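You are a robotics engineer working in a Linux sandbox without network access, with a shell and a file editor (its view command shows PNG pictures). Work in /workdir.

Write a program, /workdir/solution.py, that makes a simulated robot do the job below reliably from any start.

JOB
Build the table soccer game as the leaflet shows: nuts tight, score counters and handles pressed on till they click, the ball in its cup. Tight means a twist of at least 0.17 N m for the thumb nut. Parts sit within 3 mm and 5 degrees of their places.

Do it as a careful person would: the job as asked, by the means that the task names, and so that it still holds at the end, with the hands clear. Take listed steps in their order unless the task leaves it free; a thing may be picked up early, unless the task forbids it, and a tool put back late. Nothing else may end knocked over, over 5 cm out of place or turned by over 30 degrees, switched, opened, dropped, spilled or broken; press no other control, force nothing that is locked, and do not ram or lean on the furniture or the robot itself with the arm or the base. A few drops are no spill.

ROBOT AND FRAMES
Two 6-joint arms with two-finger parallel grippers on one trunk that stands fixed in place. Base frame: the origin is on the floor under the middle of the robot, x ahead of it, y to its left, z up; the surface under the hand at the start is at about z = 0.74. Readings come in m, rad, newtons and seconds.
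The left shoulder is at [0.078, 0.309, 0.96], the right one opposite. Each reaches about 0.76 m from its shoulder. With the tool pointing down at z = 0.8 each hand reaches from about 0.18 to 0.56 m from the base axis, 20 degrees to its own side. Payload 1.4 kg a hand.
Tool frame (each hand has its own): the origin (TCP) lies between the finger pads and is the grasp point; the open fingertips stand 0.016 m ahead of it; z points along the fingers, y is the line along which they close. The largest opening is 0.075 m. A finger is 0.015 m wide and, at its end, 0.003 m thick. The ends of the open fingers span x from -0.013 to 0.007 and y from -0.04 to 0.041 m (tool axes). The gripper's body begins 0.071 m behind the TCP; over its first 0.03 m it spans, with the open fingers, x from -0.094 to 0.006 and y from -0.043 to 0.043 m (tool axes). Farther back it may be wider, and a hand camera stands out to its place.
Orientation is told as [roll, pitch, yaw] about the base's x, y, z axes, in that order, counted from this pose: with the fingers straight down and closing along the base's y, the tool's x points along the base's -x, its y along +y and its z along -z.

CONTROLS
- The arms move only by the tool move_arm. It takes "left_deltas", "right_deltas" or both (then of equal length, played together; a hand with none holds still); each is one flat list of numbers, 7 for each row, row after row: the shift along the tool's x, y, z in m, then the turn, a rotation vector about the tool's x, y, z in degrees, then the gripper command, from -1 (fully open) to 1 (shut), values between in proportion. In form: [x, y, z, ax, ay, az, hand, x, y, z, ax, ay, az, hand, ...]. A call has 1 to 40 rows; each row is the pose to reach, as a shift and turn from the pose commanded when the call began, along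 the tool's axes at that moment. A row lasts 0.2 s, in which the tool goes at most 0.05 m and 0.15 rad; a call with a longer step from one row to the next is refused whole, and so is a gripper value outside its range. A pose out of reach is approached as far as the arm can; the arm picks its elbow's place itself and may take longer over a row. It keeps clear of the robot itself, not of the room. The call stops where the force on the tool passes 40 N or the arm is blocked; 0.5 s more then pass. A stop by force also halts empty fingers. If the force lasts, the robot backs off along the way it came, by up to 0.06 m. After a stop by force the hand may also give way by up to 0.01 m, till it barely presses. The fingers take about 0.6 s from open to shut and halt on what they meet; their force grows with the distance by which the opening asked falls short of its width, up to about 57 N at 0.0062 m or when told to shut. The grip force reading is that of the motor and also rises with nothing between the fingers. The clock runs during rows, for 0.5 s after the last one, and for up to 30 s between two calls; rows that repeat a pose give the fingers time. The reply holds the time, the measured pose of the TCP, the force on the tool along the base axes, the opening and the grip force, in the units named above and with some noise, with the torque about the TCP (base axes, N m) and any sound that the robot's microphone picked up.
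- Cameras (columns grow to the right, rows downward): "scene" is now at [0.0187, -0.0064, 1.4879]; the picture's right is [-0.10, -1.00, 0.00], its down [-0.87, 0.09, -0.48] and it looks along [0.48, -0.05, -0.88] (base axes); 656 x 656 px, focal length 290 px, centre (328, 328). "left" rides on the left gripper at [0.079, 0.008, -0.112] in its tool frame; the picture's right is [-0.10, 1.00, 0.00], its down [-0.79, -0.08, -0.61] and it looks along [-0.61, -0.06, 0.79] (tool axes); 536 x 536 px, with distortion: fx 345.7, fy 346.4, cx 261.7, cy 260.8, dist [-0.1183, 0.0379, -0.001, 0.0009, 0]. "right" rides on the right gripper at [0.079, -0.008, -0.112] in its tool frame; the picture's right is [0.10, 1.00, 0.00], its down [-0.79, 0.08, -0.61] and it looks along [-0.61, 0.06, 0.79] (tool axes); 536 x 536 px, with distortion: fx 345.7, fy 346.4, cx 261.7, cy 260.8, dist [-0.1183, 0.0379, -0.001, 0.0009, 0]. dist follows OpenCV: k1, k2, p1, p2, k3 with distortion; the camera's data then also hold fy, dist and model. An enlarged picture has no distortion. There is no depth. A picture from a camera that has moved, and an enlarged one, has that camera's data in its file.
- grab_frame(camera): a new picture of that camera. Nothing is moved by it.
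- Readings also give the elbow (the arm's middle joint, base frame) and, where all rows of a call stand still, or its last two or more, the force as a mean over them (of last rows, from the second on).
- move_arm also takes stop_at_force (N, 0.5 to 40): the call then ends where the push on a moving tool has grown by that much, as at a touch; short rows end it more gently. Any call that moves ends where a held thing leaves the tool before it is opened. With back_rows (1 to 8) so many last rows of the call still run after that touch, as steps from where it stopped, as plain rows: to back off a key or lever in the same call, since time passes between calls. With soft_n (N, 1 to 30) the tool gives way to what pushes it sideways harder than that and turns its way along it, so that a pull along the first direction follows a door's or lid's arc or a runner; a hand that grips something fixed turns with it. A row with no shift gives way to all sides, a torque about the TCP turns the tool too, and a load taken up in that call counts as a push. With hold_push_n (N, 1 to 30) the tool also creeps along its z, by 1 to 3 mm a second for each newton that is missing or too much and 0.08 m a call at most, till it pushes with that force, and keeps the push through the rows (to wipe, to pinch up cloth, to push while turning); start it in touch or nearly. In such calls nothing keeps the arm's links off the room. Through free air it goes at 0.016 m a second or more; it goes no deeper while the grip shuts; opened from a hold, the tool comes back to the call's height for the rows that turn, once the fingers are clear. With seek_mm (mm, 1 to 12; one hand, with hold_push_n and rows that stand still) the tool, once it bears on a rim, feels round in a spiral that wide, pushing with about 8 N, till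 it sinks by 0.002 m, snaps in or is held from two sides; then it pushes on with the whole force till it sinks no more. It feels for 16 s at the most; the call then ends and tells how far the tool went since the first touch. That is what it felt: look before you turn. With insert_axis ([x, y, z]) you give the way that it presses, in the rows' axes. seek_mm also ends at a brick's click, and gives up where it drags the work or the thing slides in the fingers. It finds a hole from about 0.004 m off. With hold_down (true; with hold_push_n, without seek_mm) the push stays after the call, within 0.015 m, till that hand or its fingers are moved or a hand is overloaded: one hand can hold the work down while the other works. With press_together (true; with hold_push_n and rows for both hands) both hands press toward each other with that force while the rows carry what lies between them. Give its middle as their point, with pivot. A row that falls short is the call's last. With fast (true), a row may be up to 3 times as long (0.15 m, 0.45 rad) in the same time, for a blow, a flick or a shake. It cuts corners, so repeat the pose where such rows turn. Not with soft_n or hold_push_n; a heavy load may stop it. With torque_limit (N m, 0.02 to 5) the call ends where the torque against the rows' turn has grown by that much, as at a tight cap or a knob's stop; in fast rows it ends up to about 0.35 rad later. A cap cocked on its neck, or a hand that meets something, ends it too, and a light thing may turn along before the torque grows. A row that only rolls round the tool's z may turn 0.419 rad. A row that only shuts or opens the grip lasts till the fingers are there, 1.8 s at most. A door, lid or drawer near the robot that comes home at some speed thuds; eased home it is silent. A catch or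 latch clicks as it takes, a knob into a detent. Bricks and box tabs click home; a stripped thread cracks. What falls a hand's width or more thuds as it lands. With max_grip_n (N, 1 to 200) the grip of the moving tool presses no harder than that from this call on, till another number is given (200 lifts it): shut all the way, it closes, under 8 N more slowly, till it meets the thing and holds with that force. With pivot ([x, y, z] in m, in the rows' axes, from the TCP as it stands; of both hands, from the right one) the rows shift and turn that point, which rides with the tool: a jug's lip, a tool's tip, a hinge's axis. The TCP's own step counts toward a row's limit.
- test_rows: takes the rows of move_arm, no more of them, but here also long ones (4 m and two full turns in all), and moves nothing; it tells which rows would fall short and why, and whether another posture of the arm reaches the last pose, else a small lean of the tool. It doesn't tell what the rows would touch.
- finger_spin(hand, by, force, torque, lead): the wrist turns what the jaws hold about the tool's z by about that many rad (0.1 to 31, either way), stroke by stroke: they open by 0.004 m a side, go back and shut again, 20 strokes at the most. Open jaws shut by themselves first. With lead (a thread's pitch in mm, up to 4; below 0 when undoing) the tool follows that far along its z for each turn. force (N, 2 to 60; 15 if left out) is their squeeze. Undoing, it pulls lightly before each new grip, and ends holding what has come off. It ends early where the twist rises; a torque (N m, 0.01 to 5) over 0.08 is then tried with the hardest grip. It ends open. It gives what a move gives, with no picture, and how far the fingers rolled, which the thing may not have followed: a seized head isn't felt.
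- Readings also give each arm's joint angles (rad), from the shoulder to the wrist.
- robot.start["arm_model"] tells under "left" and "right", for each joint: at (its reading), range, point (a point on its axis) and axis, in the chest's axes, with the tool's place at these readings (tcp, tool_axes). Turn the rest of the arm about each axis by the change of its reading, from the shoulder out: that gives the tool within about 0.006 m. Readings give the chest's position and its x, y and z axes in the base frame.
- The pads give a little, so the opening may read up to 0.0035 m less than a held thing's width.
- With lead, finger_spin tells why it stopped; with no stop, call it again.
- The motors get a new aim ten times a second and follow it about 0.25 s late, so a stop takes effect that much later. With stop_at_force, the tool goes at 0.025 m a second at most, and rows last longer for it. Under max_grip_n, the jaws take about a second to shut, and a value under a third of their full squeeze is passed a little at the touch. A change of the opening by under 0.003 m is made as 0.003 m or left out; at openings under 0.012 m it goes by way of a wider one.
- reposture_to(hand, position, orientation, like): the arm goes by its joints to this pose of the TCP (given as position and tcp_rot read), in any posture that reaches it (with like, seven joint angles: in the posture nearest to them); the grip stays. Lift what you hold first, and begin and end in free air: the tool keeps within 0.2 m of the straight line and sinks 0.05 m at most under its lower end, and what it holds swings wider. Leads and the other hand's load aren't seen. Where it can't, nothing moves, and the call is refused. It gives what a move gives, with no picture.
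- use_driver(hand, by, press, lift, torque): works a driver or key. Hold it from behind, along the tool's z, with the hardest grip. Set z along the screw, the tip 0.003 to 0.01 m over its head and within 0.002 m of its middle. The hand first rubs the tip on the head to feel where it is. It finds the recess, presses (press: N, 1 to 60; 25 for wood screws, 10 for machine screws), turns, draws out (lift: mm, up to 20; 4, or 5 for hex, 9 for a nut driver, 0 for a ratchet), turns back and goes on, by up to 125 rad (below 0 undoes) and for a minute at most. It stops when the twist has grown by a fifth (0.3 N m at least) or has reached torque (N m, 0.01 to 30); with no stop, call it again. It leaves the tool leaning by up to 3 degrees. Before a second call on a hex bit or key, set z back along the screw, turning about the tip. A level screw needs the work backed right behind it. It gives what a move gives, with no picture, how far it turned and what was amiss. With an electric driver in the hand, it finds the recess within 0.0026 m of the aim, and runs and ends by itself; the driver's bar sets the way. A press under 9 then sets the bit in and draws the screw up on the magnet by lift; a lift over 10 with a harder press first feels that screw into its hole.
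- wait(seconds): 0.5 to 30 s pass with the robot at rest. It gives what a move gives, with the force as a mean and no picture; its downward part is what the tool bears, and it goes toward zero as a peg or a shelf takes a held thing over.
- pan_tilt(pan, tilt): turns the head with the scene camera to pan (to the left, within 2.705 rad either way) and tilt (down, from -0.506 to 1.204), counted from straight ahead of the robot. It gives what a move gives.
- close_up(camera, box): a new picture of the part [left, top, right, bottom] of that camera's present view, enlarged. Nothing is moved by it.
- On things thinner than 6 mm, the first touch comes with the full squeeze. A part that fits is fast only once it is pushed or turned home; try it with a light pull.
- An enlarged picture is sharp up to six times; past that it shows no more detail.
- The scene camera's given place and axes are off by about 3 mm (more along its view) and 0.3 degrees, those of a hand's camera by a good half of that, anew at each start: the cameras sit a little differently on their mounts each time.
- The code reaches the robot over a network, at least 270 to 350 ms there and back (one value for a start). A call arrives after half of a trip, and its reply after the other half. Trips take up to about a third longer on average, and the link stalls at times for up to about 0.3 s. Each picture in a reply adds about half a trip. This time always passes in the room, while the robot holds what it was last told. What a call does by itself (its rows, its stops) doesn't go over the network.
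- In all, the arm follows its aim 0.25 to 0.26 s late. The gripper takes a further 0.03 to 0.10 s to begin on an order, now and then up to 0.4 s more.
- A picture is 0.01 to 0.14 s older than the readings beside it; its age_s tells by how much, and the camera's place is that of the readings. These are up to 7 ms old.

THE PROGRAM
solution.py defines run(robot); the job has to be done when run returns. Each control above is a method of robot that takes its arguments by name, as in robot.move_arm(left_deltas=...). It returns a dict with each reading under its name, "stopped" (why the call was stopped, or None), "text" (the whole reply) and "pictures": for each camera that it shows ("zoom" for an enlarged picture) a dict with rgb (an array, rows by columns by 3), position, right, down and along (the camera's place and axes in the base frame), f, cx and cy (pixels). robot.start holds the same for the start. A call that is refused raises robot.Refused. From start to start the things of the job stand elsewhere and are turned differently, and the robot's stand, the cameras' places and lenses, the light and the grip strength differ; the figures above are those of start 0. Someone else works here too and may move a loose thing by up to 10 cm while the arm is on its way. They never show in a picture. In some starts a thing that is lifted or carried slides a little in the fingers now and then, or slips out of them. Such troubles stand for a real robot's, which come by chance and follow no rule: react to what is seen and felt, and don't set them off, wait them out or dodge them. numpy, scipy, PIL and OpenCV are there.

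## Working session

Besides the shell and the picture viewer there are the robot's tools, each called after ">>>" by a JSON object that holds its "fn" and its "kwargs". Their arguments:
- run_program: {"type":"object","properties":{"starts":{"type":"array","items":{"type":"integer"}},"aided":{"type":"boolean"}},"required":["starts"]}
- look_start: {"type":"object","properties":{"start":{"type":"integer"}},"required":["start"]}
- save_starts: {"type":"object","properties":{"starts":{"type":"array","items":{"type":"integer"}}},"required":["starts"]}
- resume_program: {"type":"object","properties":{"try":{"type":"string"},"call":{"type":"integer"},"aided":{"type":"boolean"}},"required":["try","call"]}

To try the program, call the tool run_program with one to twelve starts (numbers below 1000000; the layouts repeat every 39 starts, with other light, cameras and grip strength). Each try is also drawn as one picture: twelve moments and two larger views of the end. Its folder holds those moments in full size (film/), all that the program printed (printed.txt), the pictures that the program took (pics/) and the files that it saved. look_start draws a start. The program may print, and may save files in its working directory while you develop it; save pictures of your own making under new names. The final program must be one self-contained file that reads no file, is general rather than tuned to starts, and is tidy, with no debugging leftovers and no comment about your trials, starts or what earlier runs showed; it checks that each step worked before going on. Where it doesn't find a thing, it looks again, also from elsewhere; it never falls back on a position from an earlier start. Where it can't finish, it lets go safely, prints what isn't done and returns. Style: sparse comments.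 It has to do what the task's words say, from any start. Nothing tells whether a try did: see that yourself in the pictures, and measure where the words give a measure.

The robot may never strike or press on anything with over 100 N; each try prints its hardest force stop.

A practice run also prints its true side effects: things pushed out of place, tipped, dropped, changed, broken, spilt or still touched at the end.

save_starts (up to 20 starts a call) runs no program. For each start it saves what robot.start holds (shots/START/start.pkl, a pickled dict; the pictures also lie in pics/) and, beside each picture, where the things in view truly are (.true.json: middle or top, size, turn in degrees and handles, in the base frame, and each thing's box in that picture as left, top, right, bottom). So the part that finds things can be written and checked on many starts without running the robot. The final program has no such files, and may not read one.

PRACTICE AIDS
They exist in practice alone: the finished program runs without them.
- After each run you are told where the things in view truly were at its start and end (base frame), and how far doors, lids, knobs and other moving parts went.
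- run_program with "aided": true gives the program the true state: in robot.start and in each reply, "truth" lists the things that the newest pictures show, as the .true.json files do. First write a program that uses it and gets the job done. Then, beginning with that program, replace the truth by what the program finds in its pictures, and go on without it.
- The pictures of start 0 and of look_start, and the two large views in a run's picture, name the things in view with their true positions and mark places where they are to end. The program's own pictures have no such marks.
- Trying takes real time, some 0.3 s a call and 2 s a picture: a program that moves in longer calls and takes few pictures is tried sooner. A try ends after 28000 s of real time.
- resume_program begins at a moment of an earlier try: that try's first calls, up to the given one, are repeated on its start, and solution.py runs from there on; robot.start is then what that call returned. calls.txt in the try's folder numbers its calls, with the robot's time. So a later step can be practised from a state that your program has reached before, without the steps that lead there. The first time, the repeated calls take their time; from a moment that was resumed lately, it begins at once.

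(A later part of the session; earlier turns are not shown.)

```bash
cd /workdir; cat src/d_fit.py src/f_calib.py src/g_find.py
```

```text
# ---------------------------------------------------------------- fitting models to pictures

class View:
    """A picture without distortion, its camera's pose and what hides things in it.

    Its colours are scaled so that the table, seen between the known things, has one shade all over.
    """

    def __init__(self, picture, pose, screens, known, table, shade):
        self.f = picture["f"]
        self.centre = np.array([picture["cx"], picture["cy"]]) - 0.5
        self.size = np.array(picture["rgb"].shape[1::-1])
        self.pose = pose
        self.screens = [(body, inv(pose) @ T, grow) for body, T, grow in screens]
        self.open = ~self.shadow(screens)
        image = cv2.GaussianBlur(picture["rgb"].astype(np.float32), (0, 0), 0.7)
        small, free = (cv2.resize(np.float32(a), None, fx=1 / 8, fy=1 / 8, interpolation=cv2.INTER_AREA)
                       for a in (image, self.open & ~self.shadow(known)))
        uv = np.dstack(np.meshgrid(*map(np.arange, free.shape[::-1]))) * 8 + 3.5
        likely = weight = (wood(small) * (free > 0.99) * table[cells(self.on_level(uv, TABLE))])[..., None]
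        blur = min(0.005 * self.f / max(pose[2, 3] - TABLE, 0.1), 25)
        for _ in range(3):
            ground = cv2.GaussianBlur(small * weight, (0, 0), blur) + 0.005 * shade
            ground /= cv2.GaussianBlur(weight, (0, 0), blur)[..., None] + 0.005
            weight = likely * np.exp(-np.sum((np.log((small + 6) / (ground + 6)) / 0.2) ** 2, 2, keepdims=True))
        self.shade = np.float32((np.sum(small * weight, (0, 1)) + 2000 * shade) / (weight.sum() + 2000))
        self.image = np.uint8(np.clip(image * cv2.resize(WOOD / ground, tuple(self.size)) + 0.5, 0, 255))
        self.bare = bare(image, self.image)

    def pixels(self, P):
        q = put(inv(self.pose), P)
        return q[..., :2] / np.maximum(q[..., 2:], 1e-3) * self.f + self.centre

    def rays(self, uv):
        d = (np.asarray(uv, float) - self.centre) / self.f
        return np.concatenate([d, np.ones_like(d[..., :1])], -1) @ self.pose[:3, :3].T

    def on_level(self, uv, z):
        d, eye = self.rays(uv), self.pose[:3, 3]
        return eye + d * ((z - eye[2]) / np.minimum(d[..., 2:], -1e-3))

    def shows(self, P, others=(), border=3):
        uv = self.pixels(P)
        ok = np.all((uv > border) & (uv < self.size - 1 - border), 1)
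        for body, T, grow in [*((body, self.pose @ T, grow) for body, T, grow in self.screens), *others]:
            Ti = inv(T)
            if ok.any():
                ok[ok] = ~body.hides(put(Ti, P[ok]), put(Ti, self.pose[:3, 3]), grow)
        return ok

    def sample(self, uv):
        grid = np.float32(uv).reshape(len(uv), -1, 2)
        out = cv2.remap(self.image, grid, None, cv2.INTER_LINEAR, borderMode=cv2.BORDER_REPLICATE)
        return np.float32(out).reshape(uv.shape[:-1] + (-1,))

    def likeness(self, kind, T, others):
        """How much of what can be seen of a thing's main patch has its colour, and how much of it can be seen."""
        P = put(T, kind.dots)
        shown = self.shows(P, others + [(kind.body, T, 0)] * (kind is CASE))
        return (kind.patches[0][0](self.sample(self.pixels(P)))[shown].sum() + 5) / (shown.sum() + 10), shown.mean()

    def shadow(self, bodies):
        """Which pixels are covered by these bodies, each grown by its margin."""
        mask = np.zeros(self.size[::-1], np.uint8)
        for body, T, grow in bodies:
            for solid in body.solids:
                q = put(inv(self.pose) @ T, solid.reshape(-1, 3))
                if q[:, 2].max() > 0.02:
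                    uv = np.clip(q[:, :2] / np.maximum(q[:, 2:], 0.02) * self.f + self.centre, -3000, 3000)
                    hull = cv2.convexHull(np.int32(uv * 8))
                    cv2.fillConvexPoly(mask, hull, 1, shift=3)
                    if grow > 0:
                        width = 2 * grow * self.f / max(q[:, 2].mean(), 0.05)
                        cv2.polylines(mask, [hull], True, 1, int(width) + 1, shift=3)
        return mask > 0

    def from_above(self, values, level):
        """Pixel values laid out on the table's grid, as if they lay at this height."""
        lens = np.array([[self.f, 0, self.centre[0]], [0, self.f, self.centre[1]], [0, 0, 1]])
        grid = np.array([[0, CELL, CORNER[0]], [CELL, 0, CORNER[1]], [0, 0, TABLE + level], [0, 0, 1]])
        H = lens @ inv(self.pose)[:3] @ grid
        return cv2.warpPerspective(np.float32(values), H, GRID[::-1], flags=cv2.INTER_LINEAR | cv2.WARP_INVERSE_MAP)

    def sharpness(self, P):
        """How well points on the table show: about 1 from straight above at 0.3 m, 0 if behind or far."""
        d = np.float32(P - self.pose[:3, 3])
        far = norm(d, axis=-1)
        return (d @ self.pose[:3, 2] > 0.03) * (d[..., 2] / far) ** 2 * (0.3 / np.maximum(far, 0.2)) ** 2 * (far < 0.65)


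def edge_samples(view, body, T, others):
    """Visible edge samples: index, pixel, outward normal, outline flag, pixels per step of the body."""
    i, rim = body.seen(put(inv(T), view.pose[:3, 3]))
    ok = view.shows(put(T, body.p[i]), others)
    i, rim = i[ok], rim[ok]
    C = inv(view.pose) @ T
    q, d = put(C, body.p[i]), body.dir[i] @ C[:3, :3].T
    along = d[:, :2] - q[:, :2] / q[:, 2:] * d[:, 2:]
    n = unit(along)[:, ::-1] * [1, -1]
    g = np.c_[n, -np.sum(n * q[:, :2], 1) / q[:, 2]] * (view.f / q[:, 2:]) @ C[:3, :3]
    side = np.where(np.sum(g * (body.n1[i] + body.n2[i]), 1) < 0, -1, 1)[:, None]
    n, g = n * side, g * side
    span = norm(along, axis=1) * body.length[i] * view.f / q[:, 2]
    uv = q[:, :2] / q[:, 2:] * view.f + view.centre
    return i, uv, n, rim, np.c_[g, np.cross(body.p[i], g)], np.minimum(span / 6, 1)


def edge_candidates(view, uv, n, stripe, rim, reach, tint, trust):
    """The likeliest edge places along each normal, and their strengths from 0 to 1."""
    s = np.arange(-reach - 4, reach + 5)
    grid = uv[:, None, None] + s[:, None, None] * n[:, None, None] + \
        np.array([-1.5, 0, 1.5])[:, None] * (n[:, ::-1] * [1, -1])[:, None, None]
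    patch = view.sample(grid)
    line = patch.mean(2)
    across = norm(patch[:, 4:-4, 2] - patch[:, 4:-4, 0], axis=-1) / 1.5
    strength = norm(line[:, 5:-3] - line[:, 3:-5], axis=-1)
    if stripe.any():
        pale = line[stripe].min(2)
        strength[stripe] = 1.5 * (2 * pale[:, 4:-4] - pale[:, 7:-1] - pale[:, 1:-7]
                                  - np.abs(pale[:, 7:-1] - pale[:, 1:-7]) * 0.7)
    mid, before, after = strength[:, 1:-1], strength[:, :-2], strength[:, 2:]
    place = s[5:-5] + np.clip(0.5 * (before - after) / np.minimum(before + after - 2 * mid, -1e-3), -0.5, 0.5)
    net = np.maximum(mid - across[:, 1:-1] - 5, 0) * ((mid >= before) & (mid > after))
    power = net / (net + 25)
    if tint is not None:
        own = tint(line)
        inner, outer = own[:, 3:-7], own[:, 7:-3]
        power *= np.where(rim[:, None], (trust + (1 - trust) * inner) * (1 - 0.7 * outer), 0.5 * np.maximum(inner, outer))
    best = np.argsort(-power, 1)[:, :5]
    return np.take_along_axis(place, best, 1), np.take_along_axis(power, best, 1)


class Fit:
    def __init__(self, pose, score=0.0, count=0.0, spread=None):
        self.pose, self.score, self.edges, self.count, self.shown = pose, score, score, count, 0.0
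        self.spread = np.eye(6) if spread is None else spread


def loose(mm, degrees):
    """A covariance of shifts and turns about a body's own axes."""
    return np.diag(np.r_[np.ones(3) * mm * MM, rad(np.ones(3) * degrees)] ** 2 + 1e-12)


def resting(T, mm, degrees, height=1.5, tilt=0.6):
    """The covariance of a body at T that may have slid and spun on the table."""
    R = np.kron(np.eye(2), T[:3, :3])
    return R.T @ loose([mm, mm, height], [tilt, tilt, degrees]) @ R


def fit(views, body, T0, spread, others=(), tint=None, trust=0.0, rounds=3):
    """The pose near T0 at which the body's edges best meet those in the pictures.

    With a tint, an outline that lacks it on its inner side counts only by the share given as trust.
    """
    root = np.linalg.cholesky(spread + 1e-14 * np.eye(6))
    rng = np.random.default_rng(1)
    z = np.zeros(6)
    for k in range(rounds):
        T, found = nudge(T0, root @ z), []
        for view in views:
            i, uv, n, rim, J, weight = edge_samples(view, body, T, others)
            if len(i) < 6:
                continue
            J = J @ root
            reach = int(np.clip(2.5 * np.percentile(norm(J, axis=1), 80) + 3, 6, 48)) if k == 0 else 7
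            weight = weight * np.where(body.kind[i] == 2, 2, 1)
            found.append((J, weight, *edge_candidates(view, uv, n, body.kind[i] == 2, rim, reach, tint, trust)))
        if not found:
            return Fit(T0, spread=spread)
        J, weight, place, power = (np.concatenate(a) for a in zip(*found))
        place = place + (J @ z)[:, None]

        def match(zs, blur):
            d = place - (zs @ J.T)[..., None]
            return power * np.exp(-0.5 * (d / blur) ** 2), d

        def merit(zs, blur):
            return match(zs, blur)[0].max(-1) @ weight - 0.5 * np.sum(zs ** 2, -1)

        def settle(z, blurs):
            for blur in blurs:
                like, d = match(z, blur)
                like = like / (like.sum(1, keepdims=True) + 0.15) * (weight * 0.5 / blur ** 2)[:, None]
                H = J.T @ (J * like.sum(1)[:, None]) + np.eye(6)
                z = z + np.linalg.solve(H, J.T @ np.sum(like * d, 1) - z)
            return z, H

        if k == 0:
            wide = np.clip(np.median(norm(J, axis=1)) / 3, 1.5, 5)
            zs = np.r_[[z], rng.normal(size=(250, 6)) * 1.1]
            zs = np.r_[[z], zs[np.argsort(-merit(zs, wide))[:5]]]
            zs = np.array([settle(s, np.geomspace(wide, 1, 9))[0] for s in zs])
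            z = zs[np.argmax(merit(zs, 1.2))]
        z, H = settle(z, (1.5, 1.0, 0.8, 0.7, 0.7))
    hit = np.minimum(match(z, 1.2)[0].max(1) / 0.4, 1)
    return Fit(nudge(T0, root @ z), hit @ weight / weight.sum(), hit @ weight, root @ np.linalg.inv(H) @ root.T)


# ---------------------------------------------------------------- calibration

PRIOR = np.r_[rad([0.8, 0.9, 1.2, 2.8, 2.8, 2.8]), 0.0015, 0.0015, 0.003, rad([0.2, 0.2, 0.2, 0.35, 0.45]), 0.003, 0.002]
ERRORS = len(PRIOR)
PLAY = rad([0.15, 0.08, 0.08, 0.12, 0.15, 0.15])


def sensitivity(arm, q, B):
    """How a pose B that is seen from this posture shifts and turns with each of the arm's errors."""
    axes, at, T = links(arm.side, q + arm.bend(q))
    R, eye = B[:3, :3], T @ arm.eye
    E = eye[:3, :3].T

    def turns(about, centres):
        return np.c_[np.cross(about, B[:3, 3] - centres) @ R, about @ R]

    def shifts(along):
        return np.c_[along @ R, np.zeros((len(along), 3))]

    return np.r_[turns(axes, at), shifts(E), turns(E, eye[:3, 3]), turns(np.array([X, Y]), at[0]), shifts([Z, axes[4]])].T


class Calibration:
    """Each arm's joint offsets and camera mount, solved with the places of things that stand flat."""

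    def __init__(self, arms):
        self.arms, self.places, self.sightings = list(arms), [], []
        self.spread = np.diag(np.tile(PRIOR, 2) ** 2)

    def landmark(self, T):
        self.places.append(np.array([T[0, 3], T[1, 3], yaw_of(T)]))
        self.spread = np.pad(self.spread, (0, 3))
        return len(self.places) - 1

    def pose(self, mark):
        return flat(*self.places[mark])

    def linear(self, arm, q, B, mark):
        A = np.zeros((6, len(self.spread)))
        k = ERRORS * self.arms.index(arm)
        A[:, k:k + ERRORS] = sensitivity(arm, q, B)
        if mark is not None:
            m = 2 * ERRORS + 3 * mark
            A[:3, m:m + 2], A[3:, m + 2] = -B[:2, :3].T, -B[2, :3]
        J = A[:, k:k + 6] * PLAY
        return A, J @ J.T + loose(0.15, 0.03)

    def doubt(self, view, B, mark=None):
        """The covariance of the pose at which a thing at B will appear in this view."""
        A, noise = self.linear(view.arm, view.q, B, mark)
        return 2 * (A @ self.spread @ A.T + noise)

    def add(self, view, found, mark):
        self.sightings.append(dict(arm=view.arm, q=view.q, seen=inv(view.pose) @ found.pose,
                                   spread=4 * found.spread, mark=mark))
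        for _ in range(4):
            x = np.concatenate([arm.errors for arm in self.arms] + self.places)
            H = np.diag(np.r_[np.tile(PRIOR, 2) ** -2.0, np.full(3 * len(self.places), 1e-2)])
            b = H @ np.r_[np.tile(USUAL, 2) - x[:2 * ERRORS], np.zeros(3 * len(self.places))]
            for s in self.sightings:
                arm = s["arm"]
                if "A" not in s or np.abs(arm.errors - s["errors"]).max() > 0.004:
                    B = arm.pose_at(s["q"]) @ arm.eye @ s["seen"]
                    A, noise = self.linear(arm, s["q"], B, s["mark"])
                    s.update(A=A, W=np.linalg.inv(noise + s["spread"]), x=x, errors=arm.errors, new="A" not in s,
                             miss=gap(self.pose(s["mark"]), B))
                A, n = s["A"], len(s["x"])
                miss = s["miss"] + A @ (x[:n] - s["x"])
                W = s["W"] / (1 if s.pop("new", False) else 1 + miss @ s["W"] @ miss / 25)
                H[:n, :n] += A.T @ W @ A
                b[:n] -= A.T @ W @ miss
            self.spread = np.linalg.inv(H)
            step = self.spread @ b
            x = x + step
            self.arms[0].errors, self.arms[1].errors, places = np.split(x, [ERRORS, 2 * ERRORS])
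            self.places = list(places.reshape(-1, 3))
            if np.abs(step).max() < 2e-4:
                break
# ---------------------------------------------------------------- finding things by colour

class Chart:
    """The table from above: what some views agree on, apart from what known things cover in them.

    A base is a known thing that is searched like the table.
    """

    def __init__(self, views, known=(), base=None):
        self.views, self.known, self.base = views, known, base
        covers = [other for other in known if base is None or other[0] is not base.body]
        self.free = [view.open & ~view.shadow(covers) for view in views]
        self.layers = {}

    def layer(self, tint=None, level=0.0):
        """How much of each cell has this colour at this height; with no colour, how much is bare."""
        if (tint, level) not in self.layers:
            total, seen = np.zeros((2, *GRID), np.float32)
            for view, free in zip(self.views, self.free):
                weight = view.sharpness(GROUND[::5, ::5] + [2 * CELL, 2 * CELL, 0])
                weight = cv2.resize(np.float32(weight), GRID[::-1])
                total += weight * view.from_above((tint(view.image) if tint else view.bare) * free, level)
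                seen += weight * view.from_above(free, level)
            self.layers[tint, level] = total / (seen + 0.02)
        return self.layers[tint, level]

    def spot(self, kind, rests=None, least=0.4, count=6, floor=0.0):
        """Rough poses, the best first, at which a kind's colours show if it lies so high above the table."""
        found = []
        for rest in range(len(kind.rests)) if rests is None else rests:
            plans = [self.layer(tint, level + floor) for tint, level, _ in kind.stencils(rest, 0.0)]
            at = np.argwhere(sum(plans) > 0.5)
            if len(at) < 12:
                continue
            low, high = np.maximum(at.min(0) - 20, 0), at.max(0) + 20
            plans = [plan[low[0]:high[0], low[1]:high[1]] for plan in plans]
            yaws = kind.headings(rest)
            scores = np.array([sum(cv2.filter2D(plan, -1, stencil, borderType=cv2.BORDER_CONSTANT)
                                   for plan, (*_, stencil) in zip(plans, kind.stencils(rest, yaw))) for yaw in yaws])
            best = scores.max(0)
            for i, j in np.argwhere((best > least) & (best == cv2.dilate(best, np.ones((13, 13))))):
                pose = flat(*CELLS[low[0] + i, low[1] + j], yaws[scores[:, i, j].argmax()], TABLE + floor) @ kind.rests[rest]
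                found.append((best[i, j], pose))
        return sorted(found, key=lambda f: -f[0])[:count]

    def clearest(self, kind, T, count=3):
        P = put(T, kind.body.p[::7])
        worth = []
        for view, free in zip(self.views, self.free):
            u, v = np.int32(np.clip(view.pixels(P), -1, view.size)).T + 1
            worth.append(np.mean(np.pad(free, 1)[v, u] * view.sharpness(P)))
        return [i for i in np.argsort(worth)[::-1][:count] if worth[i] > 0.15 * max(worth)]

    def examine(self, kind, T):
        """The fitted pose, and from 0 to 1 how well edges and colour bear it out."""
        chosen = self.clearest(kind, T)
        spread = resting(T, 4, 6 * (kind.yaws > 1), *(7, 6) * bool(self.base))
        found = fit([self.views[i] for i in chosen], kind.body, T, spread, self.known, kind.tint)
        both = either = 1e-6
        for i in chosen:
            view = self.views[i]
            near = view.shadow([(kind.body, found.pose, 5 * MM)]) & self.free[i]
            own, tinted = view.shadow([(kind.paint, found.pose, 0)])[near], kind.patches[0][0](view.image[near])
            both, either = both + own @ tinted, either + np.maximum(own, tinted).sum()
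        return found, both / either


def find_landmark(view, kind, others=()):
    """The case or the full rack, in a picture whose camera may be some degrees off."""
    best = Fit(None)
    for _, T in Chart([view]).spot(kind, least=0.2, count=3):
        sight = T[:3, :3].T @ (T[:3, 3] - view.pose[:3, 3])
        spread = loose(4, 3.5)
        spread[:3, :3] += np.outer(sight, sight) * 0.04 ** 2
        found = fit([view], kind.body, T, spread, others, rounds=2)
        found = fit([view], kind.body, found.pose, spread / 2, others)
        best = max(best, found, key=lambda f: f.score * (f.count > 100))
        if best.score > 0.65:
            break
    return best
```

```bash
cd /workdir; cat src/e_arm.py
```

```text
# ---------------------------------------------------------------- moving an arm

STIFFNESS = np.array([80.0, 80.0, 80.0, 10.0, 10.0, 10.0])
FRICTION = rad([[0.28, 0.6, 0.55, 0.3, 0.3, 0.3], [-0.28, -0.9, -0.6, -0.4, -0.3, -0.3]])
SAG = rad([0, 0.05, 0.05, 0.38, 0.38, 0.38])
FLEX = 0.066
USUAL = np.r_[np.zeros(13), rad(-0.85), -0.002, -0.002]
RUN_UP = rad([0.7, 1.0, 1.0, 1.0, 1.0, 1.0])
OPEN = 0.075
PAD = np.array([-0.005, 0, 0.012])
HULL = np.array([(x * MM, s * y * MM, z * MM, 1) for x, y, z in ((-5, 43, 16), (4, 55, -25), (-52, 55, -25), (5, 60, -50),
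                                                                 (-100, 55, -50), (-90, 35, -130), (95, 20, -105)) for s in (1, -1)])
LIMB = Body([box(-45, 300, -50, 50, -50, 80)], step=100)


class Trouble(Exception):
    pass


def divided(aims, limit):
    """The arms' commands, with more put in wherever a row would be longer than the limit allows."""
    paths, counts = {arm: [arm.aim, *path] for arm, path in aims.items()}, 1
    for arm, path in paths.items():
        poses = [links(arm.side, q)[2] for q in path]
        steps = np.array([gap(a, b) for a, b in zip(poses, poses[1:])]).reshape(-1, 2, 3)
        counts = np.maximum(counts, np.ceil((norm(steps, axis=2) / limit).max(1)).astype(int))
    return {arm: [q for a, b, n in zip(path, path[1:], counts) for q in np.linspace(a, b, n + 1)[1:]] for arm, path in paths.items()}


def drive(aims, **options):
    """Plays joint commands on one or both arms. False if the move was cut short."""
    aims = divided(aims, np.array([0.047, 0.14]) * (3 if options.get("fast") else 1))
    for i in range(0, len(next(iter(aims.values()))), 40):
        rows = {arm.side + "_deltas": arm.rows(path[i:i + 40]) for arm, path in aims.items()}
        robot = next(iter(aims)).robot
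        try:
            reply = robot.move_arm(**rows, **options)
        except robot.Refused as refusal:
            raise Trouble(f"a move was refused: {refusal}")
        short = "out of reach" in reply["text"]
        for arm, path in aims.items():
            arm.read(reply)
            arm.aim = path[i:i + 40][-1]
            if reply["stopped"] or short:
                arm.aim, arm.exact = arm.q, False
        if reply["stopped"] or short:
            return False
    return True


def camera_pose(picture):
    u, _, v = np.linalg.svd(np.array([picture["right"], picture["down"], picture["along"]]).T)
    return frame(picture["position"], u @ v)


def roomy(side, T):
    """Whether the hand and its camera keep away from the plate and the column that carry the arm."""
    P = T[..., :3, :] @ HULL.T
    plate = P[..., 0, :] + 3 * np.maximum(P[..., 2, :] - 0.88, 0)
    column = norm(P[..., :2, :] - BASE[side][:2, None], axis=-2)
    return (plate.min(-1) > 0.184) & (column.min(-1) > 0.095) & (column[..., -2:].mean(-1) > 0.106)


class Arm:
    """One arm. Poses are true ones; q holds joint readings, and aim the joint angles last commanded.

    errors: six joint offsets, the camera's shift and turn, the base's tilt and height, the wrist's offset.
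    """

    def __init__(self, robot, side):
        self.robot, self.side = robot, side
        self.errors = USUAL
        self.friction = FRICTION.copy()
        self.opening, self.shade, self.clicks = OPEN, WOOD, 0
        self.lens = robot.start["pictures"][side]
        self.read(robot.start)
        self.aim, self.exact = self.q, False
        self.mount = inv(links(side, self.q)[2]) @ camera_pose(self.lens)

    def read(self, reply):
        R = Rotation.from_euler("xyz", reply[self.side + "_tcp_rot"]).as_matrix() @ DOWN
        self.q = joints(self.side, frame(reply[self.side + "_position"], R))
        self.width = reply[self.side + "_grip_width"]
        self.reply = reply
        self.clicks += any(sound in str(reply.get("heard")) for sound in ("snap", "click"))

    def bend(self, q):
        return self.errors[:6] + SAG * weight_torques(*links(self.side, q))

    @property
    def footing(self):
        return frame(BASE[self.side] + Z * self.errors[14], turn([*self.errors[12:14], 0])) @ frame(-BASE[self.side])

    def pose_at(self, q):
        axes, _, T = links(self.side, q + self.bend(q))
        return self.footing @ shifted(T, axes[4] * self.errors[15])

    def reading_for(self, T):
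        T = inv(self.footing) @ T
        axes = links(self.side, joints(self.side, T))[0]
        q = joints(self.side, shifted(T, -axes[4] * self.errors[15]))
        return q - self.bend(q - self.errors[:6])

    def slack(self, T):
        """How far the nearest joint stays from its limit, in rad."""
        q = joints(self.side, inv(self.footing) @ T)
        straight = q[..., 2] - BEND - max(self.errors[2], 0)
        q = q - self.errors[:6]
        room = np.minimum(q - LOW, HIGH - q)
        room[..., 2] = np.minimum(0.4 * (straight - 0.4), HIGH[2] - q[..., 2])
        return room.min(-1)

    @property
    def pose(self):
        return self.pose_at(self.q)

    @property
    def strained(self):
        """The pose while it presses: the links then give, too."""
        return self.pose_at(self.q - FLEX * (self.aim - self.q))

    @property
    def eye(self):
        return nudge(self.mount, self.errors[6:12])

    @property
    def hand(self):
        return hand_at(round(self.width / MM))

    def paced(self, path, pace=1.0):
        """Rows along a joint path that start and end gently."""
        path = [q for a, b in zip(path, path[1:]) for q in np.linspace(a, b, int(np.abs(b - a).max() / 0.2) + 1, False)] + [path[-1]]
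        poses = [links(self.side, q)[2] for q in path]
        steps = np.array([gap(a, b) for a, b in zip(poses, poses[1:])])
        cost = np.max([norm(steps[:, :3], axis=1) / 0.04, norm(steps[:, 3:], axis=1) / 0.115,
                       np.abs(np.diff(path, axis=0)).max(1) / 0.16], 0)
        s = np.r_[0, np.cumsum(cost / pace + 1e-9)]
        for n in itertools.count(2):
            speed = np.minimum(1, np.minimum(np.arange(1, n + 1) * 0.45, (np.arange(n, 0, -1) - 0.55) * 0.4))
            if speed.sum() >= s[-1]:
                at = np.cumsum(speed) * s[-1] / speed.sum()
                return list(np.array([np.interp(at, s, joint) for joint in np.transpose(path)]).T)

    def line(self, A, B, pace=1.0):
        step = np.r_[B[:3, 3] - A[:3, 3], rotvec(A[:3, :3].T @ B[:3, :3])]
        n = 2 + int(norm(step[:3]) / 0.02 + norm(step[3:]) / 0.1)
        return self.paced([self.reading_for(frame(A[:3, 3] + t * step[:3], A[:3, :3] @ turn(t * step[3:])))
                           for t in np.linspace(0, 1, n)], pace)

    def leading(self, path):
        """Commands that run ahead of a path by what friction holds each joint back."""
        last, ahead, aims = self.q, np.clip(self.aim - self.q, *self.friction[::-1] * 1.3), []
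        for q in path:
            moving = np.abs(q - last) > rad(0.04)
            ahead = np.where(moving, np.where(q > last, *self.friction), ahead)
            last = np.where(moving, q, last)
            aims.append(last + ahead)
        return aims

    def rows(self, aims):
        start = links(self.side, self.aim)[2]
        steps = np.array([gap(start, links(self.side, q)[2]) for q in aims])
        grip = np.full(len(aims), np.clip(1 - 2 * self.opening / OPEN, -1, 1))
        return np.c_[steps[:, :3], np.degrees(steps[:, 3:]), grip].ravel().tolist()

    def send(self, aims, **options):
        return drive({self: aims}, **options)

    def anchor(self):
        """Makes the commanded pose known again after a move that was cut short."""
        T = links(self.side, self.q)[2]
        try:
            reply = self.robot.reposture_to(
                hand=self.side, position=T[:3, 3].tolist(), like=self.reply[self.side + "_joint angles"],
                orientation=Rotation.from_matrix(T[:3, :3] @ DOWN).as_euler("xyz").tolist())
        except self.robot.Refused:
            return
        self.aim, self.exact = self.q, True
        self.read(reply)

    def effort(self, q, force):
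        """How far the commands must lie beyond a posture for the fingertips to exert this force."""
        axes, at, T = links(self.side, q + self.bend(q))
        return np.sum(np.cross(put(T, PAD) - at, force) * axes, 1) / STIFFNESS

    def strength(self, T, way):
        """The hardest push along a way whose commands stay within what the arm accepts."""
        q = self.reading_for(T)
        start, effort = links(self.side, q)[2], self.effort(q, way)
        lag = gap(start, links(self.side, q + effort)[2])
        for force in min(0.096 / norm(lag[:3]), 0.38 / norm(lag[3:]), 40) * np.array([1, 0.85, 0.7, 0.5]):
            aim = q + effort * force
            if min((aim - LOW).min(), (HIGH - aim).min(), aim[2] - BEND - 0.1) > 0.02 and roomy(self.side, links(self.side, aim)[2]):
                return force
        return 0.0

    def follow(self, path, rest=1, free=True, **options):
        before = ([self.q] * 3 + path)[-4]
        aims = self.leading(path)
        done = self.send(aims + aims[-1:] * rest, **options)
        if done and free and rest:
            slid = path[-1] - before
            for way, sign in enumerate((1, -1)):
                seen = (sign * slid > rad(0.15)) & (sign * slid < rad(2.5))
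                lag = FRICTION[way] + np.clip(self.aim - self.q - FRICTION[way], -rad(0.6), rad(0.6))
                self.friction[way] += 0.3 * seen * (lag - self.friction[way])
        return done

    def ramp(self, aim, rows=3, **options):
        """Shifts the commands evenly, in at least so many rows."""
        rows = max(rows, int(np.abs(aim - self.aim).max() / 0.04) + 1)
        return self.send(list(np.linspace(self.aim, aim, rows + 1)[1:]), **options)

    def relax(self):
        self.ramp(self.q, 2)

    def glide(self, T, pace=1.0, **options):
        return self.follow(self.line(self.pose, T, pace), **options)

    def peck(self, T, way, depth=0.0, back=0.009):
        """Draws back and comes up to a pose along a line, and on by a depth. Every joint comes from the
        same side each time, so that friction repeats itself."""
        steps = np.r_[np.linspace(-back, -0.002, 6), np.arange(-0.0005, depth, 0.0015), depth]
        path = np.array([self.reading_for(shifted(T, way * s)) for s in steps])
        run = path[5] - path[0]
        extra = np.where(run < -rad(0.1), -1, 1) * np.maximum(RUN_UP - np.abs(run), 0)
        path -= np.outer(np.clip(1 - np.arange(len(path)) / 5, 0, 1) ** 1.3, extra)
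        clear = self.pose
        clear = shifted(clear, way * min((T[:3, 3] - clear[:3, 3]) @ way - back, 0))
        lead_in = self.paced([self.q, self.reading_for(clear), path[0]], 0.3)
        return self.follow(lead_in + list(path), 2, free=False)

    def grip(self, opening, **options):
        self.opening = opening
        return self.send([self.aim], **options)

    def shut(self, **options):
        """Closes the fingers, and waits till they stand still."""
        self.opening = 0
        self.send([(self.aim + self.q) / 2], **options)
        for _ in range(4):
            before = self.width
            self.send([self.aim])
            if before - self.width < MM:
                return

    def holding(self):
        self.shut()
        return self.width > 0.002

    def bear(self, path, force):
        """Commands that follow a path while the fingertips exert a force."""
        return [aim + self.effort(q, force) for aim, q in zip(self.leading(path), path)]

    def lifted(self, T, rise):
        """This pose raised, and drawn in or pushed out as far as the arm's reach and its column demand."""
        T = shifted(T, Z * rise)
        for _ in range(25):
            q, outward = self.reading_for(T), unit((put(T, -HAND) - BASE[self.side]) * [1, 1, 0])
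            if not roomy(self.side, T):
                T = shifted(T, (outward + X) * 0.002)
            elif q[2] - BEND < 0.42 or q[3] > HIGH[3] - 0.02:
                T = shifted(T, outward * -0.004)
            else:
                break
        return T

    def bulk(self):
        """The bodies that make up this arm where it stands."""
        axes, at, T = links(self.side, self.q + self.bend(self.q))
        limbs = [frame(a, np.transpose([unit(b - a), axes[1], np.cross(unit(b - a), axes[1])]))
                 for a, b in (at[1:3], at[2:4])]
        return [(self.hand, T, 8 * MM)] + [(LIMB, L, 8 * MM) for L in limbs]

    def snap(self, points=None, margin=12):
        """An enlarged picture that takes in these points, or the whole view."""
        lens, size = self.lens, len(self.lens["rgb"])
        middle, half = np.full(2, size / 2), size / 2
        if points is not None:
            q = put(inv(self.pose @ self.eye), points)
            xy = np.clip(q[:, :2] / np.maximum(q[:, 2:], 0.01), -1, 1)
            r2 = np.sum(xy ** 2, 1, keepdims=True)
            uv = xy * (1 + lens["dist"][0] * r2 + lens["dist"][1] * r2 ** 2) * lens["f"] + [lens["cx"], lens["cy"]]
            low, high = np.clip(uv.min(0) - margin, 0, size), np.clip(uv.max(0) + margin, 0, size)
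            half = max((high - low).max() / 2, size / 10)
            middle = np.clip((low + high) / 2, half, size - half)
        box = np.clip(np.r_[middle - half, middle + half], 0, size).round().tolist()
        picture = self.robot.close_up(camera=self.side, box=box)["pictures"]["zoom"]
        self.q = joints(self.side, camera_pose(picture) @ inv(self.mount))
        return picture

    def viewpoints(self, target, distance, slants=(0, 15, 30, 45, 55), yaws=range(-180, 180, 15)):
        """Tool poses from which the camera sees a point clear of the fingers, the handiest first."""
        ray = np.array([-np.sin(rad(18)), 0, np.cos(rad(18))])
        R = np.array([turn(Z * rad(yaw)) @ turn(Y * rad(18 - slant)) @ DOWN for slant in slants for yaw in yaws])
        T = np.tile(np.eye(4), (len(R), 1, 1))
        T[:, :3, :3], T[:, :3, 3] = R, target - R @ (ray * distance + self.mount[:3, 3])
        cost = norm((joints(self.side, T) - self.q) * [1.5, 1, 1, 1, 1, 1], axis=1)
        cost += np.repeat(slants, len(yaws)) / 25
        T = T[np.argsort(cost)]
        return T[(self.slack(T) > 0.08) & roomy(self.side, T)]
```

```bash
cd /workdir; cat src/h_scene.py
```

```text
# ---------------------------------------------------------------- the scene

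CRUISE = 0.11
PARK = {"left": frame((0.28, 0.42, 0.97), DOWN), "right": frame((0.28, -0.42, 0.97), DOWN)}
REACH = np.minimum(*(norm(CELLS - base[:2], axis=2) for base in BASE.values()))
BLOCK = Body([box(-150, 150, -95, 95, -1, 58)], step=100)


def cells(P):
    return tuple(np.moveaxis(np.clip(np.rint((P[..., :2] - CORNER) / CELL).astype(int), 0, np.array(GRID) - 1), -1, 0))


def footprint(bodies):
    mask = np.zeros(GRID, np.uint8)
    for body, T, *_ in bodies:
        cv2.fillConvexPoly(mask, cv2.convexHull(np.int32((put(T, body.corners)[:, 1::-1] - CORNER[::-1]) / CELL + 0.5)), 1)
    return mask > 0


def distance_from(mask):
    return cv2.distanceTransform(np.uint8(~mask), cv2.DIST_L2, 5) * CELL


class Thing:
    """A body whose pose is kept relative to what carries it: a hand, another thing or nothing."""

    def __init__(self, kind, pose, base=None):
        self.kind, self.body = kind, kind.body
        self.move(pose, base)
        self.faced, self.fast, self.doubts = kind not in (GOAL, HANDLE), False, 0

    def move(self, pose, base=None):
        self.base, self.local = base, pose if base is None else inv(base.pose) @ pose

    @property
    def pose(self):
        return self.local if self.base is None else self.base.pose @ self.local

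    def box(self, margin=0.0):
        return put(self.pose, list(itertools.product(*zip(self.body.low - margin, self.body.high + margin))))


class Room:
    """What a hand or a part could run into, and the hand poses at which something went amiss."""

    def __init__(self, things, heights, misses):
        self.things, self.heights, self.misses = [(t.body, inv(t.pose), t.box(0.02)) for t in things], heights, misses
        self.points = np.concatenate([put(t.pose, t.body.p) for t in things])

    def missed(self, W):
        return sum(norm(W[:3, 3] - M[:3, 3]) < 0.025 and norm(W[:3, :3] - M[:3, :3]) < 0.4 for M in self.misses)

    def around(self, body, T):
        """The clearance of a body, up to 0.02 m, from all but the table."""
        P = put(T, np.r_[body.p, body.corners])
        tall = self.heights[cells(P)]
        least = np.min(P[:, 2] - TABLE - tall, initial=0.02, where=tall > 0)
        for other, back, bounds in self.things:
            near = P[np.all((P > bounds.min(0)) & (P < bounds.max(0)), 1)]
            if len(near):
                least = min(least, other.distance(put(back, near)).min())
        near = put(inv(T), self.points[self.points[:, 2] > P[:, 2].min() - 0.01])
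        near = near[np.all((near > body.low - 0.02) & (near < body.high + 0.02), 1)]
        return min(least, body.distance(near).min()) if len(near) else least


class Scene:
    """What is known of the table, and the ways to move over it and learn more."""

    def __init__(self, robot):
        self.arms = self.left, self.right = Arm(robot, "left"), Arm(robot, "right")
        self.calibration = Calibration(self.arms)
        self.things, self.album, self.misses = [], [], []
        self.table = CELLS[..., 0] > 0.15
        self.heights = np.float32((CELLS[..., 0] > 0.7) | (CELLS[..., 1] > 0.52)) * 0.22

    def other(self, arm):
        return self.right if arm is self.left else self.left

    def bodies(self, *but):
        return [(thing.body, thing.pose, 2 * MM) for thing in self.things if thing not in but]

    def room(self, *but):
        return Room([thing for thing in self.things if thing not in but], self.heights, self.misses)

    def look(self, arm, points=None):
        picture = arm.snap(points)
        screens = [(hand_at(round(arm.width / MM), False), arm.pose, 2 * MM), *self.other(arm).bulk()]
        view = View(picture, arm.pose @ arm.eye, screens, self.bodies(), self.table, arm.shade)
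        view.arm, view.q, arm.shade = arm, arm.q, view.shade
        return view

    def headroom(self, T, points, skyline=None):
        """How far these points of the tool stay above a skyline, or above the cruising height and all that is tall."""
        P = put(T, points)
        least = np.maximum(CRUISE, self.heights[cells(P)] + 0.02) if skyline is None else skyline[cells(P)]
        return (P[:, 2] - TABLE - least).min()

    def skyline(self, load):
        """The heights at which a load is carried: clear of all things, yet low, so that a slip does little harm."""
        slopes = [thing.box()[:, 2].max() - TABLE - np.maximum(distance_from(footprint([(thing.body, thing.pose)])) - 0.02, 0)
                  for thing in self.things if thing is not load]
        return np.max([self.heights + 0.008, *slopes], 0) + 0.022

    def load(self, arm):
        """What a hand should be holding, if anything."""
        return next((thing for thing in self.things if thing.base is arm), None)

    def travel(self, arm, T, rest=2, alone=True):
        """Up, across and down to a pose; if alone, with the other arm out of the way."""
        def raised(T):
            for _ in range(2):
                T = arm.lifted(T, max(extra - self.headroom(T, points, skyline), 0))
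            return T

        if alone:
            self.park(self.other(arm))
        load, points, skyline, pace = self.load(arm), np.r_[arm.hand.corners, arm.hand.p[::3]], None, 1.0
        if load:
            points, skyline = np.r_[points, put(load.local, load.body.p[::3])], self.skyline(load)
            pace = 0.35 if load.kind is BALL else 0.75
        for extra in (0, 0.04):
            if not arm.exact:
                arm.glide(raised(arm.pose))
                arm.anchor()
            A, A2, B2 = arm.pose, raised(arm.pose), raised(T)
            poses = np.array([raised(arm.pose_at(q)) for q in np.linspace(*map(arm.reading_for, (A2, B2)), 18)])
            heights = poses[:, 2, 3]
            dips = np.minimum(np.maximum.accumulate(heights), np.maximum.accumulate(heights[::-1])[::-1]) - heights
            path = arm.paced([arm.reading_for(arm.lifted(*lift)) for lift in zip(poses, dips)], pace)
            if norm(gap(A, A2)) > 0.003:
                path = arm.line(A, A2, pace) + path
            if norm(gap(T, B2)) > 0.003:
                path += arm.line(B2, T, pace)
            if arm.follow(path, rest=rest):
                return
            if load and not arm.holding():
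                raise Trouble(f"the {load.kind.name} was dropped")
        raise Trouble("a move was cut short")

    def visit(self, arm, T):
        """Takes an empty hand toward a viewpoint, and looks from where it has got to."""
        arm.opening = OPEN
        with contextlib.suppress(Trouble):
            self.travel(arm, T)
        return self.look(arm)

    def park(self, arm):
        if norm(gap(arm.pose, PARK[arm.side])[:3]) > 0.05:
            self.travel(arm, PARK[arm.side], 0, False)

    def nearest(self, point):
        return sorted(self.arms, key=lambda arm: norm(BASE[arm.side] - point) + 0.2 * norm(arm.pose[:3, 3] - point))

    def overlook(self, point, distance, count=1, arms=None, slants=(0, 15, 30, 45, 55)):
        """Takes an empty hand to look at a point, from so many sides."""
        views = []
        for arm in arms or self.nearest(point):
            for T in arm.viewpoints(point, distance, slants):
                apart = all(norm((T @ arm.eye - view.pose)[:3, 3]) > 0.4 * distance for view in views)
                if len(views) < count and apart and self.headroom(T, hand_at(75).corners) > -0.015:
                    views.append(self.visit(arm, T))
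            if views:
                return views
        raise Trouble("a place cannot be looked at")

    # ------------------------------------------------------------ the first survey

    def discover(self, arm, kind, places):
        """Looks for a landmark from here, and then over each of these places."""
        for place in [None, *places]:
            view = self.overlook(np.array([*place, TABLE]), 0.36, 1, [arm], (15, 30))[0] if place else self.look(arm)
            self.album.append(view)
            found = find_landmark(view, kind)
            if found.score > 0.6 and found.count > 250:
                thing = Thing(kind, found.pose)
                thing.mark = self.calibration.landmark(found.pose)
                self.things.append(thing)
                self.sighted(view, found, thing)
                return thing
        raise Trouble(f"the {kind.name} was not found")

    def sighted(self, view, found, landmark):
        self.calibration.add(view, found, landmark.mark)
        for thing in self.things:
            thing.move(self.calibration.pose(thing.mark))
        for view in self.album:
            view.pose = view.arm.pose_at(view.q) @ view.arm.eye

    def calibrate(self, arm, count):
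        """Looks at the landmarks from the postures that tell most about the arm's errors."""
        calibration, done = self.calibration, []
        for _ in range(count):
            offers = []
            for thing, (distance, x) in itertools.product(self.things, ((0.25, -0.08), (0.3, 0.04), (0.38, 0), (0.45, 0))):
                for T in arm.viewpoints(thing.pose[:3, 3] + [x, 0, 0.03], distance, (0, 20, 40, 55), range(-180, 180, 30)):
                    q = arm.reading_for(T)
                    if self.headroom(T, arm.hand.corners) > 0.03 and all(np.abs(q - p).max() > 0.35 for p in done):
                        A, noise = calibration.linear(arm, q, thing.pose, thing.mark)
                        news = np.linalg.solve(noise + loose(0.3, 0.1), A @ calibration.spread @ A.T)
                        offers.append((np.linalg.slogdet(np.eye(6) + news)[1] - 0.6 * np.abs(q - arm.q).max(), T, thing))
            if not offers:
                return
            _, T, thing = max(offers, key=lambda offer: offer[0])
            done.append(arm.reading_for(T))
            view = self.visit(arm, T)
            self.album.append(view)
            found = fit([view], thing.body, thing.pose, calibration.doubt(view, thing.pose, thing.mark))
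            if found.score < 0.62:
                found = max(found, find_landmark(view, thing.kind), key=lambda f: f.score)
            if found.score > 0.6 and found.count > 150:
                self.sighted(view, found, thing)

    def sweep(self, arm, wanted, most, before=(), distance=0.31):
        """Yields views that between them cover the wanted cells, as far as this arm can see them."""
        def covered(eye):
            q = put(inv(eye), P)
            far, (x, y) = norm(q, axis=1), q[:, :2].T / np.abs(q[:, 2])
            shown = (q[:, 2] > 0) & (np.abs(x) < 0.7) & (y > -0.72) & (y < -0.08) & (far < 0.47) & (eye[2, 3] - TABLE > 0.62 * far)
            q = put(back, P[shown])
            shown[shown] = BLOCK.inside(q) | ~BLOCK.hides(q, put(back, eye[:3, 3]), 0)
            return shown

        P, back = GROUND[::8, ::8][wanted[::8, ::8]], inv(self.case.pose)
        enough = min(12, 0.15 * len(P))
        for view in before:
            P = P[~covered(view.pose)]
        targets = np.unique(np.round(P / 0.1), axis=0) * [0.1, 0.1, 0] + Z * TABLE
        T = np.array([T for p in targets for T in arm.viewpoints(p, distance, (5, 25, 40), range(-180, 180, 45))
                      if self.headroom(T, arm.hand.corners) > 0.01])
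        covers = np.array([covered(t @ arm.eye) for t in T])
        for _ in range(most if len(T) else 0):
            best = np.argmax(covers.sum(1) / (1.5 + np.abs(joints(arm.side, T) - arm.q).max(1)))
            if covers[best].sum() <= enough:
                return
            covers = covers[:, ~covers[best]]
            yield self.visit(arm, T[best])

    def survey(self):
        wanted = self.table & (REACH < 0.76) & (np.abs(CELLS[..., 1]) < 0.62)
        self.park(self.left)
        self.case = self.discover(self.right, CASE, [(0.45, -0.15), (0.45, -0.35), (0.45, 0)])
        self.calibrate(self.right, 7)
        self.album += self.sweep(self.right, wanted & (CELLS[..., 1] < 0), 8, self.album)
        self.park(self.right)
        rack = self.discover(self.left, FULL_RACK, [(0.42, 0.42), (0.58, 0.42), (0.45, 0.2)])
        self.calibrate(self.left, 9)
        self.album += self.sweep(self.left, wanted, 8, self.album)
        self.rack = Thing(RACK, rack.pose)
        self.things = [self.case, self.rack]
        self.things += [Thing(kind, rack.pose @ frame(np.array([x, 0, 45]) * MM), self.rack) for kind, x in zip(RODS, RACKED)]
        chart = Chart(self.album, self.bodies())
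        self.map_table(chart)
        self.collect(chart)
        self.map_heights(chart)

    def map_table(self, chart):
        clear = cv2.morphologyEx(np.uint8(chart.layer() > 0.7), cv2.MORPH_OPEN, np.ones((7, 7)))
        taken = footprint(self.bodies())
        labels = cv2.connectedComponents(clear | (distance_from(taken) < 0.015), connectivity=4)[1]
        top = np.isin(labels, labels[taken]) & (clear > 0)
        self.table = cv2.fillConvexPoly(np.zeros(GRID, np.uint8), cv2.convexHull(np.argwhere(top)[:, ::-1].copy()), 1) > 0

    def map_heights(self, chart):
        """Carves the space over unexplained cells wherever a view looked through it at the bare table."""
        x, y = np.moveaxis(CELLS, -1, 0)
        margins = (x > 0.64) & (y > -0.45) | (x > 0.28) & (y > self.rack.pose[1, 3])
        solid = margins & (chart.layer() < 0.4) & (distance_from(footprint(self.bodies())) > 0.03)
        through = [cv2.erode(np.uint8(view.bare & free), np.ones((5, 5))) for view, free in zip(chart.views, chart.free)]
        heights = np.zeros(GRID, np.float32)
        for level in np.arange(0.02, 0.25, 0.02):
            for view, mask in zip(chart.views, through):
                if view.pose[2, 3] > TABLE + level + 0.03:
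                    ahead = (GROUND + Z * level - view.pose[:3, 3]) @ view.pose[:3, 2] > 0.03
                    solid &= ~(ahead & (view.from_above(mask, level) > 0.9))
            heights[cv2.morphologyEx(np.uint8(solid), cv2.MORPH_OPEN, np.ones((5, 5))) > 0] = level + 0.02
        self.heights = cv2.dilate(heights, np.ones((7, 7)))

    def candidates(self, chart, kind, count, rests=None, floors=(0.0,)):
        """Things of a kind that a chart may show, each with its worth from 0 to 1."""
        offers, base = [], chart.base
        allowed = distance_from(footprint([(base.body, base.pose)]) if base else self.table) < 0.01
        for floor in floors:
            spots = [spot for spot in chart.spot(kind, rests, count=100, floor=floor) if allowed[cells(spot[1][:3, 3])]]
            for likeness, T in spots[:count]:
                found, overlap = chart.examine(kind, T)
                if found.score > (0.45 if base else 0.3) and overlap > 0.5:
                    offers.append((likeness * found.score * overlap, Thing(kind, found.pose if base else kind.settled(found.pose), base)))
        return offers

    def collect(self, chart):
        """Adds the loose things that the first survey shows."""
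        offers = [offer for kind, count in LOOSE.items() for offer in self.candidates(chart, kind, count + 14, [0])]
        added = []
        for worth, thing in sorted(offers, key=lambda offer: -offer[0]):
            own = footprint([(thing.body, thing.pose)])
            shared = (own & footprint([(t.body, t.pose) for t in added])).sum() / own.sum()
            if worth > 0.12 and shared < 0.25 and sum(t.kind is thing.kind for t in added) < LOOSE[thing.kind]:
                added.append(thing)
                log("found", thing.kind.name, thing.pose[:2, 3] * 1000, round(np.degrees(yaw_of(thing.pose))), round(worth, 2))
        self.things += added
```

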